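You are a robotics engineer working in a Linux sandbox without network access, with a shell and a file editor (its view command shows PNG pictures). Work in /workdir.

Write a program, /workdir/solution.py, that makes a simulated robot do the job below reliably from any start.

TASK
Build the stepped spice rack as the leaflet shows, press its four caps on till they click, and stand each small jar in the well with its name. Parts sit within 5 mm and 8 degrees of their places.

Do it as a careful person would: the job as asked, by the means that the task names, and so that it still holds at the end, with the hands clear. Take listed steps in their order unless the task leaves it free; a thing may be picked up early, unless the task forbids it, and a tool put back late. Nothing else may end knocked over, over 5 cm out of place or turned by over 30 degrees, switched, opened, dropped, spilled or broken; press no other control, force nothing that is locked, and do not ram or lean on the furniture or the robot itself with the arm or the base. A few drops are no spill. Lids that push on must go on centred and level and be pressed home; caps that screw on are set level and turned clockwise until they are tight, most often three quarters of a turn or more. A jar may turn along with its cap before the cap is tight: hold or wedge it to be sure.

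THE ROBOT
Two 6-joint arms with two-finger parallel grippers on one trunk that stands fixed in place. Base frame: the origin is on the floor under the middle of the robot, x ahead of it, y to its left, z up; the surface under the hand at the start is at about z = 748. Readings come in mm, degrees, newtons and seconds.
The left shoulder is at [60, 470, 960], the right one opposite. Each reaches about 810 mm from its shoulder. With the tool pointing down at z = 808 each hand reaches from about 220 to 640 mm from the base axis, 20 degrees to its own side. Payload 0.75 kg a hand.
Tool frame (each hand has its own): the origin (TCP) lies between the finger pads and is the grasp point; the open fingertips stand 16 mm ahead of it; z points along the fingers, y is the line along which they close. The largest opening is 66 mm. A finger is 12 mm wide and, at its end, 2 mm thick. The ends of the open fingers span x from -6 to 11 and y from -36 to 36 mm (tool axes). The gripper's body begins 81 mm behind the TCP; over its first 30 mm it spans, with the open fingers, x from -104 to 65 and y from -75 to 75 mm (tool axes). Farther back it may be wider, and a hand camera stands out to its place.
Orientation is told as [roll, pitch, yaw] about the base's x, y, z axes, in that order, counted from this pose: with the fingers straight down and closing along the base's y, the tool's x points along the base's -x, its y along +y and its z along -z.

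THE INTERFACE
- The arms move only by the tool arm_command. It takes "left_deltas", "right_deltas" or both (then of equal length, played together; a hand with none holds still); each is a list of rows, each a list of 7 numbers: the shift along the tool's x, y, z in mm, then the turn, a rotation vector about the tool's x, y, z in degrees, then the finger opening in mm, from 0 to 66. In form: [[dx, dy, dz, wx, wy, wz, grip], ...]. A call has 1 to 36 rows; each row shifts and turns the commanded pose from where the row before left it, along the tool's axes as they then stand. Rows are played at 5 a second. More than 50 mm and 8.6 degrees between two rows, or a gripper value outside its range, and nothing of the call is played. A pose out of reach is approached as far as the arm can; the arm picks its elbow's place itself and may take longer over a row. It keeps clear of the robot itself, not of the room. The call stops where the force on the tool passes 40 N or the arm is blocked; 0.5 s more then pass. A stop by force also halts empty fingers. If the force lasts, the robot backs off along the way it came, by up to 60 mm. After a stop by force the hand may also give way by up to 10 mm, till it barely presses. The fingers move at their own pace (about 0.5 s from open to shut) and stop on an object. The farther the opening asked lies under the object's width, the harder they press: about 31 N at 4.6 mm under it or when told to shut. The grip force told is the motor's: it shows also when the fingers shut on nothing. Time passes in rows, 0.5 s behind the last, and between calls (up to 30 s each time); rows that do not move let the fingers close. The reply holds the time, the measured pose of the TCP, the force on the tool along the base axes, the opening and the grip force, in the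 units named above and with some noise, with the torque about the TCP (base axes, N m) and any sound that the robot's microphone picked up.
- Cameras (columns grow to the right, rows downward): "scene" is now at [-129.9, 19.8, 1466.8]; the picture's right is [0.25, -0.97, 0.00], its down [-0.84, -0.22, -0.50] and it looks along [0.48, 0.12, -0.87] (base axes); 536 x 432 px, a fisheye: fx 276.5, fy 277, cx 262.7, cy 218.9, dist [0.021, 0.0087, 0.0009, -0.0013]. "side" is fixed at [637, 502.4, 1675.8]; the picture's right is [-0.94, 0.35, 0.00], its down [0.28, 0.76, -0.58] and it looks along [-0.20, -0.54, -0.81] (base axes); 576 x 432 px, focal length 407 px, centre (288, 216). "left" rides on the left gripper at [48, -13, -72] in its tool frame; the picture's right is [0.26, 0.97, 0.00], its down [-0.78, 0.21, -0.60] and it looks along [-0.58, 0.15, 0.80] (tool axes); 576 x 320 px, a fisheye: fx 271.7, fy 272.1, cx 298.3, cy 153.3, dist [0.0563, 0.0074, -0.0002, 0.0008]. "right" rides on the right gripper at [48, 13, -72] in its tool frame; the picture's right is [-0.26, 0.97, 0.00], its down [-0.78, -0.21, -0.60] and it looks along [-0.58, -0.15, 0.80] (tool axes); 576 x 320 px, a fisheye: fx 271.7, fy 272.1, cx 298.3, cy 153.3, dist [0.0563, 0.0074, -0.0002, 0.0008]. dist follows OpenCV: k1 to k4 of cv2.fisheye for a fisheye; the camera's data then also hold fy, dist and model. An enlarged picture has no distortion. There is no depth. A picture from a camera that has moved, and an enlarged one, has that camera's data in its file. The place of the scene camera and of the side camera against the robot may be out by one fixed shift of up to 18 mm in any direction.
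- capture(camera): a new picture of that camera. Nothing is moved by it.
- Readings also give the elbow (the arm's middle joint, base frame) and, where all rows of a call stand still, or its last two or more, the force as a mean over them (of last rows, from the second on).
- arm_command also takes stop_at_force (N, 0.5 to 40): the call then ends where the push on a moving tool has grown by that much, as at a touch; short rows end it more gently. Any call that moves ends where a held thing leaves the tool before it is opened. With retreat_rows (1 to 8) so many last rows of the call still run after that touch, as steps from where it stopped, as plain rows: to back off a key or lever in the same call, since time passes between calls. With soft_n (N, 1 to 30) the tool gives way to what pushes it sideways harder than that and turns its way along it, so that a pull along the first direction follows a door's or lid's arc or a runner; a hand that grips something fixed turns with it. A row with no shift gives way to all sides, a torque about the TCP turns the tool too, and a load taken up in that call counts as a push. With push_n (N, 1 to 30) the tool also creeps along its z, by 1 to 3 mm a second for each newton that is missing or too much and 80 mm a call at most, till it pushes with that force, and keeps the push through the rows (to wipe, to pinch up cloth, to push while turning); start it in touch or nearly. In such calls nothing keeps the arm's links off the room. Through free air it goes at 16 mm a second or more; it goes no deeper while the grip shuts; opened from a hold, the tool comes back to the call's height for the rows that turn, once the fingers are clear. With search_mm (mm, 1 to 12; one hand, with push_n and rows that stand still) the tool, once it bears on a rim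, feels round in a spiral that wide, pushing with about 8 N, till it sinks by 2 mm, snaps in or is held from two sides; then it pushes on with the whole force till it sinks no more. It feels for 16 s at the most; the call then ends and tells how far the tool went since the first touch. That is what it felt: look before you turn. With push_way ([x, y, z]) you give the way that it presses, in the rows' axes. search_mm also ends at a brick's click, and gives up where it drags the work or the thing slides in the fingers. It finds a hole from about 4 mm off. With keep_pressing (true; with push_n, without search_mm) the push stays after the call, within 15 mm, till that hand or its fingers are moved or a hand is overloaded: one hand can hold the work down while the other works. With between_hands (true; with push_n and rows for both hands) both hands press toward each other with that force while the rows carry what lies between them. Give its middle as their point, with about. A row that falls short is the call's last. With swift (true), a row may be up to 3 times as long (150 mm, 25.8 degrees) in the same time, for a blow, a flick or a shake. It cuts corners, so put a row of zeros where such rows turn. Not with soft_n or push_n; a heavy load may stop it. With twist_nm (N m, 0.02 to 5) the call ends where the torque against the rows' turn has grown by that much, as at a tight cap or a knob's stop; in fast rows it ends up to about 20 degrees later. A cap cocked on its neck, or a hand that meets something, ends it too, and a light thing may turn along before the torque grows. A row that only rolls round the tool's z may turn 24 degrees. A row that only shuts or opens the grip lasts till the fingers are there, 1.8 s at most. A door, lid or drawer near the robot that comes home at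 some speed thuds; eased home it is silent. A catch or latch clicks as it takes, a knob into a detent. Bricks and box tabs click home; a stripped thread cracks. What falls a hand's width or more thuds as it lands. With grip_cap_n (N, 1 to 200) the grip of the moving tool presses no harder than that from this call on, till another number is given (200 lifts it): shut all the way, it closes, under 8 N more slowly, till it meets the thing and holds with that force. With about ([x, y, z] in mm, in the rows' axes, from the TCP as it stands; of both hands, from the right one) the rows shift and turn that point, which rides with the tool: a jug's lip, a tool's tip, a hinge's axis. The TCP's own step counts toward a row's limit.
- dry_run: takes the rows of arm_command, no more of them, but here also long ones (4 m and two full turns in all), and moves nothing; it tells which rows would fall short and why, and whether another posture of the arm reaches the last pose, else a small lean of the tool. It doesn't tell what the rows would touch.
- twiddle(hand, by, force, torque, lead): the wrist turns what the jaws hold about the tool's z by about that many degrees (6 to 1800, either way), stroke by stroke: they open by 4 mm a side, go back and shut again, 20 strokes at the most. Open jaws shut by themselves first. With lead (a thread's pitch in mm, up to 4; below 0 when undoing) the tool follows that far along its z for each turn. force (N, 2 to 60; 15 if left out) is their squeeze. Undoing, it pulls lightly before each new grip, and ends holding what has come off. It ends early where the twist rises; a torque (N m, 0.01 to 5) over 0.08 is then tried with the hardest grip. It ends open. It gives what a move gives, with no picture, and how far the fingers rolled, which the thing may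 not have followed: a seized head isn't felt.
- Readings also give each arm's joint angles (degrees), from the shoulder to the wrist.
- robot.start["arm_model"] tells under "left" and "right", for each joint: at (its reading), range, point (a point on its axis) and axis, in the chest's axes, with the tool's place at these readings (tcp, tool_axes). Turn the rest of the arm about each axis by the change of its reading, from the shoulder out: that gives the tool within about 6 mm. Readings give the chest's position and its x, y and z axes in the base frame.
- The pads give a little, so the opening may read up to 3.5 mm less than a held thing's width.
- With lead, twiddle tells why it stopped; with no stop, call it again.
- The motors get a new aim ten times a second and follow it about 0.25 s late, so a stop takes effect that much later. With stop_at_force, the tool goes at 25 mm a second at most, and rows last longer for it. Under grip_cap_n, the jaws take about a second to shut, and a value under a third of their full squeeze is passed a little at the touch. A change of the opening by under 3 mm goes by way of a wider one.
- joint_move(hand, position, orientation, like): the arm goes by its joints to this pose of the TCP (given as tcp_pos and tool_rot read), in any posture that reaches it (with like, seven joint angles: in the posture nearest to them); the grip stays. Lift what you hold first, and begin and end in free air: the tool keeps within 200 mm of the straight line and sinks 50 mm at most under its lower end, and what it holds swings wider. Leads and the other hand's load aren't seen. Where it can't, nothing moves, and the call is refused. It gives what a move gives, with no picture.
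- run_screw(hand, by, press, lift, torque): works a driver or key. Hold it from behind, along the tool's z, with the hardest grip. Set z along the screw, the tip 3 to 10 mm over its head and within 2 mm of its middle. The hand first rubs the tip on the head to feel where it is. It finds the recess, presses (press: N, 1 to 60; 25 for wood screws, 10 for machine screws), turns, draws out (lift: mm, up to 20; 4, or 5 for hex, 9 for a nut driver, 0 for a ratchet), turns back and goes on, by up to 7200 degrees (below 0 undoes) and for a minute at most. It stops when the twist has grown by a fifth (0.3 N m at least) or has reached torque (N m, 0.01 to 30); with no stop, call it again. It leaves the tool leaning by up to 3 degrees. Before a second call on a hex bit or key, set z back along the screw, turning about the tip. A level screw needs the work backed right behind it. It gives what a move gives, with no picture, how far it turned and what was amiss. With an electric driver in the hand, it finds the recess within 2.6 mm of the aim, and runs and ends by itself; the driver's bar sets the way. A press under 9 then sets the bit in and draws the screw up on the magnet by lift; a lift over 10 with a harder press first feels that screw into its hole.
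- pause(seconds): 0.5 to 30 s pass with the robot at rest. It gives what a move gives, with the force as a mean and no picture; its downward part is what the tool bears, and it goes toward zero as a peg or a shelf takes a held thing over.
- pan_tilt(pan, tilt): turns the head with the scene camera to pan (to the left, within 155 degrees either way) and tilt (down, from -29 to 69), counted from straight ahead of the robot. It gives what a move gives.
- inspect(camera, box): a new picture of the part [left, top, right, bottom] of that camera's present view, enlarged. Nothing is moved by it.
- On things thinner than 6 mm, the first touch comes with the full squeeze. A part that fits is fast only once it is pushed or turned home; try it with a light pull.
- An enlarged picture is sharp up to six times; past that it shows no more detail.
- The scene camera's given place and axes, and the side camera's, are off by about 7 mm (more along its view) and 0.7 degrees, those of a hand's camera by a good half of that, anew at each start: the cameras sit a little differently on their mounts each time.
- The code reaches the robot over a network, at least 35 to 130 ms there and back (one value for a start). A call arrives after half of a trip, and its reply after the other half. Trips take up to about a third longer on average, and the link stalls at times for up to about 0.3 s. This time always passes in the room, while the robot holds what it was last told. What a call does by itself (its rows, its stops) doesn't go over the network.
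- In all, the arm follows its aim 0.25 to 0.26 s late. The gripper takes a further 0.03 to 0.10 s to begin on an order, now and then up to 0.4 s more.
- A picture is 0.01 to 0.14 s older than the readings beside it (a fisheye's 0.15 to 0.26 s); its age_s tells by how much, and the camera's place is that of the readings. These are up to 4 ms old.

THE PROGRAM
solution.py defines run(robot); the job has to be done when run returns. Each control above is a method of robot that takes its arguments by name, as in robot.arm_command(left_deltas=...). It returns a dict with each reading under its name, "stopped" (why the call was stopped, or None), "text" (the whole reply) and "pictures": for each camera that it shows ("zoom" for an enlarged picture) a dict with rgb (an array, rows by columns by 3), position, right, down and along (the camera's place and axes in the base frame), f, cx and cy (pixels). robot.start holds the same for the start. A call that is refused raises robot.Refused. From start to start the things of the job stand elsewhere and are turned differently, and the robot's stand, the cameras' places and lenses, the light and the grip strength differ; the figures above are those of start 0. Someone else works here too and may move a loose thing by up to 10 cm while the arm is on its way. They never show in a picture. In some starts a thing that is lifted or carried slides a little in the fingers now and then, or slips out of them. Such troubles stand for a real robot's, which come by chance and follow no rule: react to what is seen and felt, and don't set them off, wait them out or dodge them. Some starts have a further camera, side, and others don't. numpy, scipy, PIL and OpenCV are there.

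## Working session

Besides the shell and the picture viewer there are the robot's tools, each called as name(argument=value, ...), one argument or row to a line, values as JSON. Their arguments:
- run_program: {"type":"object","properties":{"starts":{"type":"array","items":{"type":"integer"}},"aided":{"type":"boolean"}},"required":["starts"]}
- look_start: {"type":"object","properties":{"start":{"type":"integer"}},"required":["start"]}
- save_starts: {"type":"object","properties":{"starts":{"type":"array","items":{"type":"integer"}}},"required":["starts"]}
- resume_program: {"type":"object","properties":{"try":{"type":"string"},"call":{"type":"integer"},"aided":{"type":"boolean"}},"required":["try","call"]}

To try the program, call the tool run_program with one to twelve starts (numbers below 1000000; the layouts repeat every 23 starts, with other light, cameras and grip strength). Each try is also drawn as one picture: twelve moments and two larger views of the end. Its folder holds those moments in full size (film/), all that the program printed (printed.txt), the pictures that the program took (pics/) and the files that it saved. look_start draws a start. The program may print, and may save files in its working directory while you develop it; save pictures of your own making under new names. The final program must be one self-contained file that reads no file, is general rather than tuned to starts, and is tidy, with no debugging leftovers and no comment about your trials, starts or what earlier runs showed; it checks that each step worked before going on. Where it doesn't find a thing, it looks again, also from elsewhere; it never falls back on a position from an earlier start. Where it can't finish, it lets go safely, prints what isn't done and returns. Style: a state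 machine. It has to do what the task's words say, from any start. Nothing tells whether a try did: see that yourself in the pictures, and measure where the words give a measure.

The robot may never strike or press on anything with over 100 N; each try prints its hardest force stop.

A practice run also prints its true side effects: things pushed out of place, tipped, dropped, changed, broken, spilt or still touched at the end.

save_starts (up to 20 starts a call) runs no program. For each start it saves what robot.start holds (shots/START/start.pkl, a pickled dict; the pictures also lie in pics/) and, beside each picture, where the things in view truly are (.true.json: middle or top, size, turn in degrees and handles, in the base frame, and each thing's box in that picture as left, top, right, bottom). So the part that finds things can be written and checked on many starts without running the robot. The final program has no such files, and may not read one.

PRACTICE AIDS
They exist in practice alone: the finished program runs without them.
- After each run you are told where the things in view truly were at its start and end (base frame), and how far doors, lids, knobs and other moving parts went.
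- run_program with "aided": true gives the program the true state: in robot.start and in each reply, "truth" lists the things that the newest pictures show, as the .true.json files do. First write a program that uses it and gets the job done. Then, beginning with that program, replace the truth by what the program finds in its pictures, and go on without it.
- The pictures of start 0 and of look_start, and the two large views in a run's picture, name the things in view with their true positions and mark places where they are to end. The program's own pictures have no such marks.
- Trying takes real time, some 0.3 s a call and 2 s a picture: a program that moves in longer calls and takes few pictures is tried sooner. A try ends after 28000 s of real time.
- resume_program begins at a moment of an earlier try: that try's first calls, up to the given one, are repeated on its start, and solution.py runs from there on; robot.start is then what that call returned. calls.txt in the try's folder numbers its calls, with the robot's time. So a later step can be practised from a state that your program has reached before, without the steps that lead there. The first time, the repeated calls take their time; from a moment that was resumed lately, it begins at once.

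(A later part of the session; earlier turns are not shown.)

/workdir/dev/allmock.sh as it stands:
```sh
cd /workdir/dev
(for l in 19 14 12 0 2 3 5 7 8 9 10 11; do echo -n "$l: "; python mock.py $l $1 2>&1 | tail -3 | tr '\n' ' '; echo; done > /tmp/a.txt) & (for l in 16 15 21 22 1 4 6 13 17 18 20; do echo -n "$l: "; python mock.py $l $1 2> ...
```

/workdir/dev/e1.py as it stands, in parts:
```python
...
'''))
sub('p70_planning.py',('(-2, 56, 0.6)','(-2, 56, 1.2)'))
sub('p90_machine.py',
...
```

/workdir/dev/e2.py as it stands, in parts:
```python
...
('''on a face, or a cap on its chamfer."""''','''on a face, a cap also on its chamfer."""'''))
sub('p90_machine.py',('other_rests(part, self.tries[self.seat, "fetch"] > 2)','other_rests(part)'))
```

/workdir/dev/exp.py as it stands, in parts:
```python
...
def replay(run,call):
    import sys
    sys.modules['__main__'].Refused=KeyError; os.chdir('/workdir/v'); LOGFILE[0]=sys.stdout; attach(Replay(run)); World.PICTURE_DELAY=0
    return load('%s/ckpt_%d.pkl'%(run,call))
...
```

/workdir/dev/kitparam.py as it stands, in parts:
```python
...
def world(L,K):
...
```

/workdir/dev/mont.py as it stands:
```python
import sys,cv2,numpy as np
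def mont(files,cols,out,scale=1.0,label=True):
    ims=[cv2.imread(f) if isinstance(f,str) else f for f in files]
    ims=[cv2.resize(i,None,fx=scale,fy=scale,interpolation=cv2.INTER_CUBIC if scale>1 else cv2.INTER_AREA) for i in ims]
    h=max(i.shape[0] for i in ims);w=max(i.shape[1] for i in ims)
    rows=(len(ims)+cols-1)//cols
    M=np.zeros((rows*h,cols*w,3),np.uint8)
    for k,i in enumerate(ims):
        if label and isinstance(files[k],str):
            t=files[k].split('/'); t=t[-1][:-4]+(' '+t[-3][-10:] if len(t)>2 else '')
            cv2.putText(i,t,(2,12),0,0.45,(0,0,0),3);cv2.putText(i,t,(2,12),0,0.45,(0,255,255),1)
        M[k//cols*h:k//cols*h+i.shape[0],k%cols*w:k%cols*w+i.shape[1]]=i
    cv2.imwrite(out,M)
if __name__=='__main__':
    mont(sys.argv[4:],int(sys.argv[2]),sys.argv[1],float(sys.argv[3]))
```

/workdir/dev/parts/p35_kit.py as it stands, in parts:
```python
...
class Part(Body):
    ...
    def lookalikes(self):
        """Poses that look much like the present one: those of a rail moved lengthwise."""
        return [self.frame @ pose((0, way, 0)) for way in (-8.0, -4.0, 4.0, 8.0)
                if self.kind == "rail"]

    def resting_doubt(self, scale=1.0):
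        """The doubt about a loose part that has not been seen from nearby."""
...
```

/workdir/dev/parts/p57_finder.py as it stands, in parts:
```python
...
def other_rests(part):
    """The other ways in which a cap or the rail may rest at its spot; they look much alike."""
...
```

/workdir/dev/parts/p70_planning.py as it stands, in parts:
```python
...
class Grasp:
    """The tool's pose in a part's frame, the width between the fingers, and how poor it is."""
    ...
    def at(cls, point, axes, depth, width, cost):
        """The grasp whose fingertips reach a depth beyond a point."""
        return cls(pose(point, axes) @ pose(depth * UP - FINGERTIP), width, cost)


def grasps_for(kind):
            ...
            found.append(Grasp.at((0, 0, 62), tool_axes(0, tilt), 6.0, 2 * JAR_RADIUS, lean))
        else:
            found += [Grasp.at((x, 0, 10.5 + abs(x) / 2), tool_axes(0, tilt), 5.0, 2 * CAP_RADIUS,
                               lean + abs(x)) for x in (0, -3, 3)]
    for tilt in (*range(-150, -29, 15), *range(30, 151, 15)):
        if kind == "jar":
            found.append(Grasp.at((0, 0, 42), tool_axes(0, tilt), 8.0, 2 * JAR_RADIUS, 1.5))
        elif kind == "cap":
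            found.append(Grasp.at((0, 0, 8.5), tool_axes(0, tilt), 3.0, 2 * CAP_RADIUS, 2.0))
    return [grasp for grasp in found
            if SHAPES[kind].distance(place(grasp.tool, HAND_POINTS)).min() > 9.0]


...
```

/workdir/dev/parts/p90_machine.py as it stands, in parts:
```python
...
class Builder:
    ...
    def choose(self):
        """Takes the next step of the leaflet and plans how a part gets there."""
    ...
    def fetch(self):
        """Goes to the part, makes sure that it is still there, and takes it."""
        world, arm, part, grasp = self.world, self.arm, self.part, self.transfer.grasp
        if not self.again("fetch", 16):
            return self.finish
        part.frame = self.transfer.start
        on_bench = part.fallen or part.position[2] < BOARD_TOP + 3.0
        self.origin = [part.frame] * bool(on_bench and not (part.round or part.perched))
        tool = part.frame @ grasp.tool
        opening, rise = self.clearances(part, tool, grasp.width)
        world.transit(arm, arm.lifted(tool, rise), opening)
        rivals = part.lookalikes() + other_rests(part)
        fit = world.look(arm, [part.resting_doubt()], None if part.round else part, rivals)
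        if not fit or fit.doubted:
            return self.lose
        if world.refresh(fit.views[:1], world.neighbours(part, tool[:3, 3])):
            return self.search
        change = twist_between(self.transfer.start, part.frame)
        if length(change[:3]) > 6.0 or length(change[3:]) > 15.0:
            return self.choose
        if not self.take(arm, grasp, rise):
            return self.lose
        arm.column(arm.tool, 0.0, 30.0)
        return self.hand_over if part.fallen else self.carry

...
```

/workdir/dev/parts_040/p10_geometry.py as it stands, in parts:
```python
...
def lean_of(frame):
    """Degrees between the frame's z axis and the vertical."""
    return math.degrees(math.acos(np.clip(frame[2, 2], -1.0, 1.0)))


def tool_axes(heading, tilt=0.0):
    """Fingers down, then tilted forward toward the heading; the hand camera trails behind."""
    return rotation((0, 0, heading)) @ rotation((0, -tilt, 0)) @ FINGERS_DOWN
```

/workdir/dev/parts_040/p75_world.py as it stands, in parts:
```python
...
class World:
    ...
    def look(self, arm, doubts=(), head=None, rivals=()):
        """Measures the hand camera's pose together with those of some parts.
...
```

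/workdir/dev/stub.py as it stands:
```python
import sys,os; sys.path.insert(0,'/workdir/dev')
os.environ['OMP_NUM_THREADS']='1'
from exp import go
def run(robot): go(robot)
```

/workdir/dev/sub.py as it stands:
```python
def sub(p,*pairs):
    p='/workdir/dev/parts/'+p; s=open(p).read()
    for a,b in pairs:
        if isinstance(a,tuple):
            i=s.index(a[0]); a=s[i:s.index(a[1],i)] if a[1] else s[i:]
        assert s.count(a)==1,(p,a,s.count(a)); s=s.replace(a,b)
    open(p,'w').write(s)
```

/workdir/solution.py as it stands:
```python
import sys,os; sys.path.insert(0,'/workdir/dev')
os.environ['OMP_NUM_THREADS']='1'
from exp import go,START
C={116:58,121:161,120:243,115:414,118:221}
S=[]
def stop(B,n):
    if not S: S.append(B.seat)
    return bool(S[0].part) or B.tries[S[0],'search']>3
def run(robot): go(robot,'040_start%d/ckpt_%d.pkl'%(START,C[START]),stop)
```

```bash
cd /workdir; grep -av "own \|rival \|near " runs/042_start121/log.txt | cut -c1-170 | head -44; echo; grep -av "own \|rival \|near " runs/043_start115/log.txt | cut -c1-170
```

```text
[search call 161 t 345 cpu 1 real 234]
  rack [(0.97, [0.2, 0.1, -0.0]), (0.89, [0.1, 0.1, -0.0]), (0.89, [0.1, 0.0, -0.0])]
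[choose call 172 t 352 cpu 27 real 271]
STEP right side cost 0.4 [('right', 339.0, -16.0)] grasp [ 64. -12. 107.] tilt 54
[fetch call 172 t 352 cpu 27 real 271]
   look 38 sup 0.84 574 | side 0.86 89 w0.69 (0.7 0 -0.9 0 0.3 0.2) | cam (1.8 -1.0 1.4 0.2 -0.3 0.2)
   look 39 sup 0.91 249 | side 0.89 59 w0.77 (2.0 -0.3 -0.8 0 0 -1.2) | cam (1.2 -0.7 0.1 0 0.1 0)
  before closing [ 0.36 -2.04  0.42 -0.44  0.48 -0.73]
  width 22.2
[hand_over call 180 t 390 cpu 27 real 294]
MEETING 1.234567901234568 [ 80.03  43.71  48.78 -72.7   67.96  86.77] (array([330., 200., 960.]), -75.00000000000003, array([ 5., -0., 56.]))
   look 40 sup 0.95 247 | side 0.95 80 w0.84 (-0.2 0.2 0.1 -0.1 0.6 1.3) | cam (-0.9 1.0 -0.5 0.1 0 0.2)
   look 41 sup 0.92 221 | side 0.85 61 w0.46 (0 0.6 0.2 -0.3 -0.2 -0.4) | cam (-0.5 0.6 -0.5 0.1 0 0)
   look 42 sup 0.83 132 | side 0.77 75 w0.59 (0.3 -0.3 -0.1 0 0 -0.1) | cam (0.3 0.3 0.6 0 0.1 -0.1)
  before closing [ 1.21 -0.4  -1.45 -0.02  0.12  0.03]
  width 9.3
[carry call 192 t 415 cpu 30 real 320]
   look 43 sup 0.87 419 | side 0.86 134 w0.56 (0.9 0.1 0.2 0.1 -0.9 -0.2) | cam (0.1 0.3 -0.6 0 0.3 -0.2)
   look 44 sup 0.78 156 | side 0.86 65 w0.74 (0.1 -2.3 -0.3 -0.5 -0.6 -0.7) | cam (-1.0 0.1 0.5 0 -0.2 0.2)
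[choose call 199 t 422 cpu 31 real 330]
STEP right side cost 11.2 [('left', 391.0, 34.0), ('right', 505.0, -47.0)] grasp [20.  0. 58.] tilt 30
[fetch call 199 t 422 cpu 31 real 331]
   look 45 sup 0.84 628 | side 0.84 193 w0.62 (-0.8 3.4 0.4 0.4 0.3 0.6) | cam (-0.1 -0.5 -0.8 0 -0.1 -0.1)
   look 46 sup 0.79 189 | side 0.83 94 w0.64 (0.2 -0.3 -0.5 0 0 -0.2) | cam (0.4 0 0 0 0 0)
  before closing [ 2.23  0.79 -0.94 -0.1   0.   -0.4 ]
  width 9.1
[carry call 207 t 434 cpu 32 real 341]
   look 47 sup 0.83 476 | side 0.84 97 w0.47 (-0.8 1.1 -0.9 0 0.2 -0.6) | cam (0.6 -0.6 0.9 0 0.2 0.1)
   look 48 sup 0.83 227 | side 0.89 108 w0.71 (1.2 0.6 0.7 0.1 0.1 0.1) | cam (0.3 0.7 -0.2 -0.1 0.1 0)
[choose call 214 t 446 cpu 33 real 354]
STEP right side cost 5.5 [('right', 505.0, -47.0)] grasp [11.  0. 59.] tilt 30
[fetch call 214 t 446 cpu 33 real 354]
   look 49 sup 0.82 522 | side 0.84 173 w0.67 (0.1 -0.4 -0.8 -0.3 -0.4 -0.3) | cam (-0.3 -0.3 0.6 -0.1 0 -0.2)
   look 50 sup 0.80 133 | side 0.81 92 w0.70 (-0.4 0.3 0.2 0 0 0.2) | cam (-0.2 0.7 0 -0.2 0 -0.1)
  before closing [ 2.43  0.24  0.98  0.2   0.59 -0.09]
  width 9.2
[carry call 223 t 467 cpu 34 real 371]
[insert call 224 t 471 cpu 34 real 374]
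   look 51 sup 0.83 327 | side 0.84 48 w0.68 (2.1 0 -1.9 0.3 -0.2 0.3) | plinth 0.97 97 w0.91 (-0.4 0.3 0 0 0 0.2) | cam (0.9 -0.5 -0.4 0.2 -0.1 -0.1)
  hover miss 0 [[-0.5, -0.6, -0.5], [-0.5, -0.3, -0.8]]
  felt [[2.1, -0.1, 7.0], [2.1, 0.2, 7.5]]
   look 52 sup 0.89 263 | side 0.82 32 w0.74 (-0.8 -0.1 0.8 -0.7 0.6 -0.6) | plinth 0.98 89 w0.90 (0.1 -0.2 0 0 0 0) | cam (0 0.1 0.7 0.1 0.1 0.1)
  IN? True [[0.6, -0.8, 7.2], [0.6, 0.7, 9.5]]
[insert call 231 t 483 cpu 36 real 393]

[search call 414 t 780 cpu 1 real 612]
  rack [(0.94, [0.2, -0.4, -0.1]), (0.86, [0.8, -0.4, -0.1]), (0.86, [0.8, -0.4, -0.1])]
[choose call 425 t 786 cpu 6 real 628]
STEP left cap of the light shelf cost 16.7 [('left', 496.0, 297.0), ('left', 522.0, 84.0)] grasp [-11.   0.  -1.] tilt 60
[fetch call 425 t 786 cpu 9 real 631]
   look 86 sup 0.86 173 | cap 0.83 15 w0.70 (0.1 0.1 0.2 0.1 0.4 0) | cam (0 0.5 1.2 0.1 -0.1 -0.3)
[choose call 427 t 802 cpu 10 real 642]
STEP left cap of the light shelf cost 15.2 [('left', 450.0, 178.0), ('left', 522.0, 84.0)] grasp [14.  0.  4.] tilt 50
[fetch call 427 t 802 cpu 10 real 643]
   look 87 sup 0.83 124 | cap 0.81 17 w0.49 (0 0.3 -1.0 2.9 0 -0.1) | cam (0 0 0.5 0.1 0.1 0)
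[choose call 431 t 815 cpu 11 real 651]
[make_way call 431 t 815 cpu 11 real 651]
[choose call 431 t 815 cpu 12 real 652]
[make_way call 431 t 815 cpu 12 real 652]
[choose call 431 t 815 cpu 12 real 653]
[make_way call 431 t 815 cpu 13 real 653]
[lose call 431 t 815 cpu 13 real 654]
[search call 431 t 815 cpu 13 real 654]
  rack [(0.94, [-0.0, -0.0, -0.0]), (0.86, [0.5, -0.0, -0.0]), (0.86, [0.5, -0.0, -0.0])]
[choose call 442 t 824 cpu 19 real 670]
STEP left cap of the light shelf cost 16.7 [('left', 496.0, 297.0), ('left', 522.0, 84.0)] grasp [-11.   0.  -1.] tilt 60
[fetch call 442 t 824 cpu 22 real 673]
   look 88 sup 0.89 182 | cap 0.82 23 w0.71 (0 0 -0.1 -0.3 -0.2 0) | cam (-0.2 -0.1 -0.7 0 -0.1 0)
[choose call 444 t 841 cpu 22 real 683]
STEP left cap of the light shelf cost 15.1 [('left', 450.0, 178.0), ('left', 522.0, 84.0)] grasp [-14.   0.   9.] tilt 50
[fetch call 444 t 841 cpu 22 real 683]
   look 89 sup 0.84 157 | cap 0.83 24 w0.81 (0 0 0 0.1 0.2 0) | cam (0.9 -0.4 1.0 0.2 0.2 -0.2)
[choose call 447 t 849 cpu 23 real 689]
[make_way call 447 t 849 cpu 23 real 689]
[lose call 447 t 849 cpu 24 real 689]
[search call 447 t 849 cpu 24 real 689]
   look 90 sup 0.86 245 | cam (-1.2 0.3 0.5 0 0.2 0.3)
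   look 91 sup 0.89 255 | cam (0.1 0.1 -0.1 -0.1 0 0)
  rack [(0.94, [0.0, 0.0, 0.0]), (0.86, [0.6, -0.0, 0.0]), (0.86, [0.6, -0.0, 0.0])]
[choose call 464 t 873 cpu 31 real 717]
STEP left cap of the light shelf cost 6.9 [('left', 522.0, 84.0)] grasp [ 2.  0. 23.] tilt 10
[fetch call 464 t 873 cpu 32 real 718]
   look 92 sup 0.65 47 | cap 0.42 11 w0.42 (0 -0.3 -0.2 0 0 0) | cam (-0.3 2.7 1.7 -0.2 -0.3 -0.1)
[lose call 466 t 888 cpu 32 real 727]
[search call 466 t 888 cpu 32 real 727]
   look 93 sup 0.88 66 | cam (-0.1 1.5 0.3 -0.2 0 -0.1)
  rack [(0.94, [-0.0, -0.0, -0.0]), (0.86, [0.5, -0.0, -0.0]), (0.86, [0.5, -0.0, -0.0])]
[choose call 480 t 898 cpu 38 real 746]
```

```bash
cd /workdir; grep -a "own \|rival \|look 8[6-9]" runs/043_start115/log.txt | cut -c1-120 | head -24; python dev/mont.py v/a1.png 2 1 runs/043_start115/fit08[6-9].jpg
```

```text
      own 0.76 0.50 13 w0.39
      rival 0.75 0.58 14 w0.41 [1.0, -1.9, -15.9, 177.0, 0.1, 4.1]
      rival 0.90 0.67 18 w0.55 [-4.3, -1.5, -4.6, -131.6, -0.1, 122.5]
      rival 0.78 0.69 11 w0.29 [-2.8, -11.5, -0.5, 93.6, 54.1, -88.7]
      rival 1.08 0.82 18 w0.62 [1.4, -9.2, -4.7, 71.3, 71.5, -68.2]
      rival 1.09 0.84 16 w0.59 [12.3, -5.8, -8.0, 23.9, 87.3, -23.2]
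      rival 1.03 0.81 13 w0.56 [11.9, 2.7, -3.6, -23.9, 87.3, 23.0]
      rival 1.11 0.82 23 w0.64 [4.5, 7.3, -3.4, -71.9, 72.0, 67.5]
      rival 0.99 0.70 21 w0.65 [-3.4, 3.1, -3.1, -115.4, 31.2, 106.2]
      rival 0.91 0.69 22 w0.50 [1.5, -8.9, -3.4, 42.6, 49.2, -83.8]
   look 86 sup 0.86 173 | cap 0.83 15 w0.70 (0.1 0.1 0.2 0.1 0.4 0) | cam (0 0.5 1.2 0.1 -0.1 -0.3)
      own 1.01 0.72 18 w0.45
      rival 0.84 0.73 16 w0.31 [1.1, -6.2, -9.1, -62.2, 67.5, -91.5]
      rival 0.93 0.74 20 w0.45 [-7.8, -4.7, -1.0, 125.1, -120.8, 24.3]
      rival 1.20 0.88 22 w0.73 [5.4, -12.1, -2.9, -153.8, -38.9, -20.7]
      rival 1.09 0.81 30 w0.60 [0.8, -5.9, 5.5, 85.4, -62.1, -58.1]
   look 87 sup 0.83 124 | cap 0.81 17 w0.49 (0 0.3 -1.0 2.9 0 -0.1) | cam (0 0 0.5 0.1 0.1 0)
      own 0.69 0.50 15 w0.25
      rival 0.72 0.57 13 w0.38 [0.9, -1.3, -19.0, 176.9, -0.0, -1.3]
      rival 0.93 0.67 18 w0.59 [-4.4, -1.0, -7.6, 128.2, 0.7, -125.7]
      rival 1.05 0.82 18 w0.56 [1.4, -8.9, -8.8, 68.9, 70.0, -68.9]
      rival 1.02 0.81 13 w0.53 [6.4, 2.8, -3.4, -48.0, 82.1, 46.7]
      rival 1.09 0.79 22 w0.68 [4.5, 7.7, -7.5, -70.1, 69.4, 69.5]
      rival 1.16 0.85 22 w0.71 [-3.3, 3.4, -7.4, -112.1, 29.3, 109.7]
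```

View /workdir/v/a1.png

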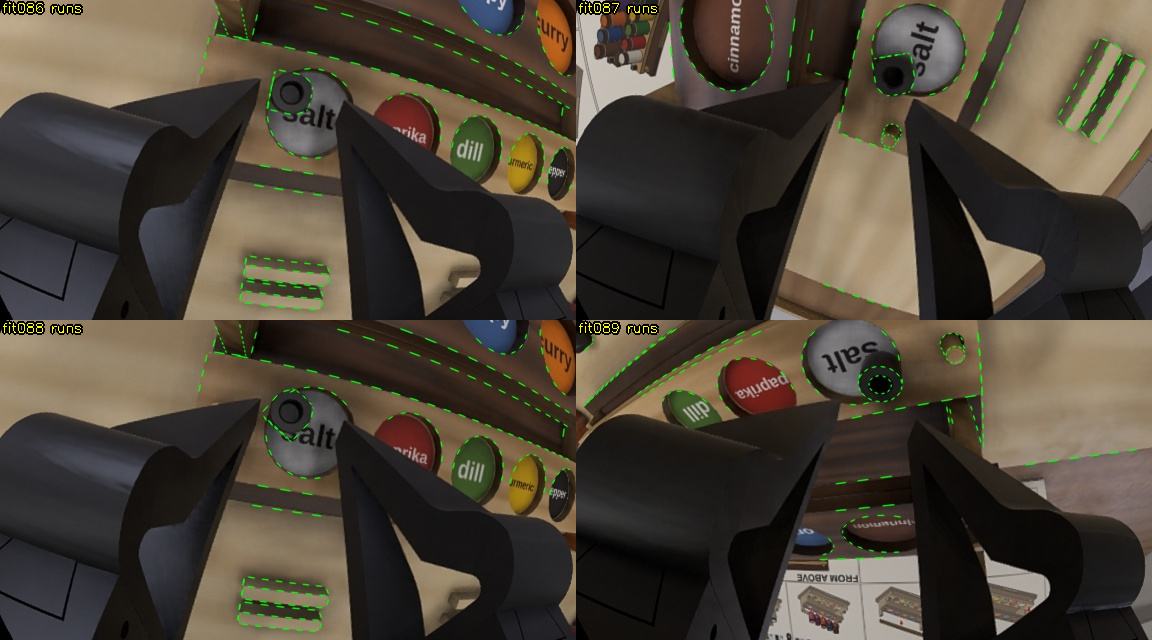

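```bash
cd /workdir/dev; python - <<'EOF'
from sub import sub
sub('p90_machine.py',
('''        rivals = part.lookalikes() + other_rests(part)
        fit = world.look(arm, [part.resting_doubt()], None if part.round else part, rivals)
''','''        rivals = [part.frame, *part.lookalikes()] + other_rests(part) * (not part.perched)
        plain = part.kind == "jar" or (part.kind == "cap" and part.upright)
        head = None if plain and not part.perched else part
        fit = world.look(arm, [part.resting_doubt()], head, rivals)
'''))
sub('p70_planning.py',
('''            found.append(Grasp.at((0, 0, 8.5), tool_axes(0, tilt), 3.0, 2 * CAP_RADIUS, 2.0))
''','''            found += [Grasp.at((0, 0, z), tool_axes(0, tilt), 3.0, 2 * CAP_RADIUS, cost)
                      for z, cost in [(8.5, 2.0)] + [(3.5, 5.0)] * (abs(tilt) > 130)]
'''))
EOF
cat > t65.py <<'EOF'
from exp import *
B,name=replay('043_start115',425); st=B.choose(); 
try: print(st())
except Exception as e: print(repr(e))
print(B.part.middle, lean_of(B.part.frame))
B.choose()
B,name=replay('043_start115',447); B.tries.clear(); print(B.part.middle, lean_of(B.part.frame)); print(B.choose())
EOF
python t65.py 2>&1 | cut -c1-200; python t62.py 038_start113 | head -20
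```

```text
STEP left cap of the light shelf cost 16.7 [('left', 496.0, 297.0), ('left', 522.0, 84.0)] grasp [-11.   0.  -1.] tilt 60
AssertionError((428, 'arm_command', 'inspect'))
[524.19  53.38 818.06] 180.0
STEP left cap of the light shelf cost 16.7 [('left', 496.0, 297.0), ('left', 522.0, 84.0)] grasp [-11.   0.  -1.] tilt 60
[528.64  53.37 813.47] 177.46895535180894
STEP left cap of the light shelf cost 10.0 [('right', 522.0, 84.0)] grasp [-4.  0. 22.] tilt 40
<bound method Builder.fetch of <lib.Builder object at 0x7ff653b447d0>>
113 165 cap lean 0 -> 122 0.44 14 m0.57 DOUBT CHANGED
113 178 cap lean 0 -> 0 0.87 26 m1.23  
113 204 cap lean 0 -> 0 0.90 27 m1.29  
113 228 cap lean 0 -> 0 1.00 19 m1.45  
113 240 cap lean 0 -> 0 0.86 18 m1.19  
113 277 cap lean 90 -> 90 0.79 31 m1.11  
113 279 cap lean 90 -> 90 0.77 30 m1.05  
113 282 cap lean 90 -> 90 0.79 31 m1.10  
113 285 cap lean 90 -> 90 0.74 29 m0.98  
113 287 cap lean 90 -> 90 0.67 26 m0.89  
113 300 cap lean 90 -> 90 1.00 20 m1.45  
113 363 rail lean 0 -> 0 0.93 62 m1.29  
```

```bash
cd /workdir; time bash dev/allmock.sh 2>&1 | tail -25 | cut -c1-100; cp dev/stub.py solution.py; rm -rf dev/parts_044; cp -r dev/parts dev/parts_044
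```

```text
19: ok 327 |14: ok 362 |12: ok 402 |0: ok 274 |2: ok 281 |3: ok 272 |5: ok 292 |7: ok 262 |8: ok 281
real	4m6.068s
user	7m6.589s
sys	0m8.316s
```

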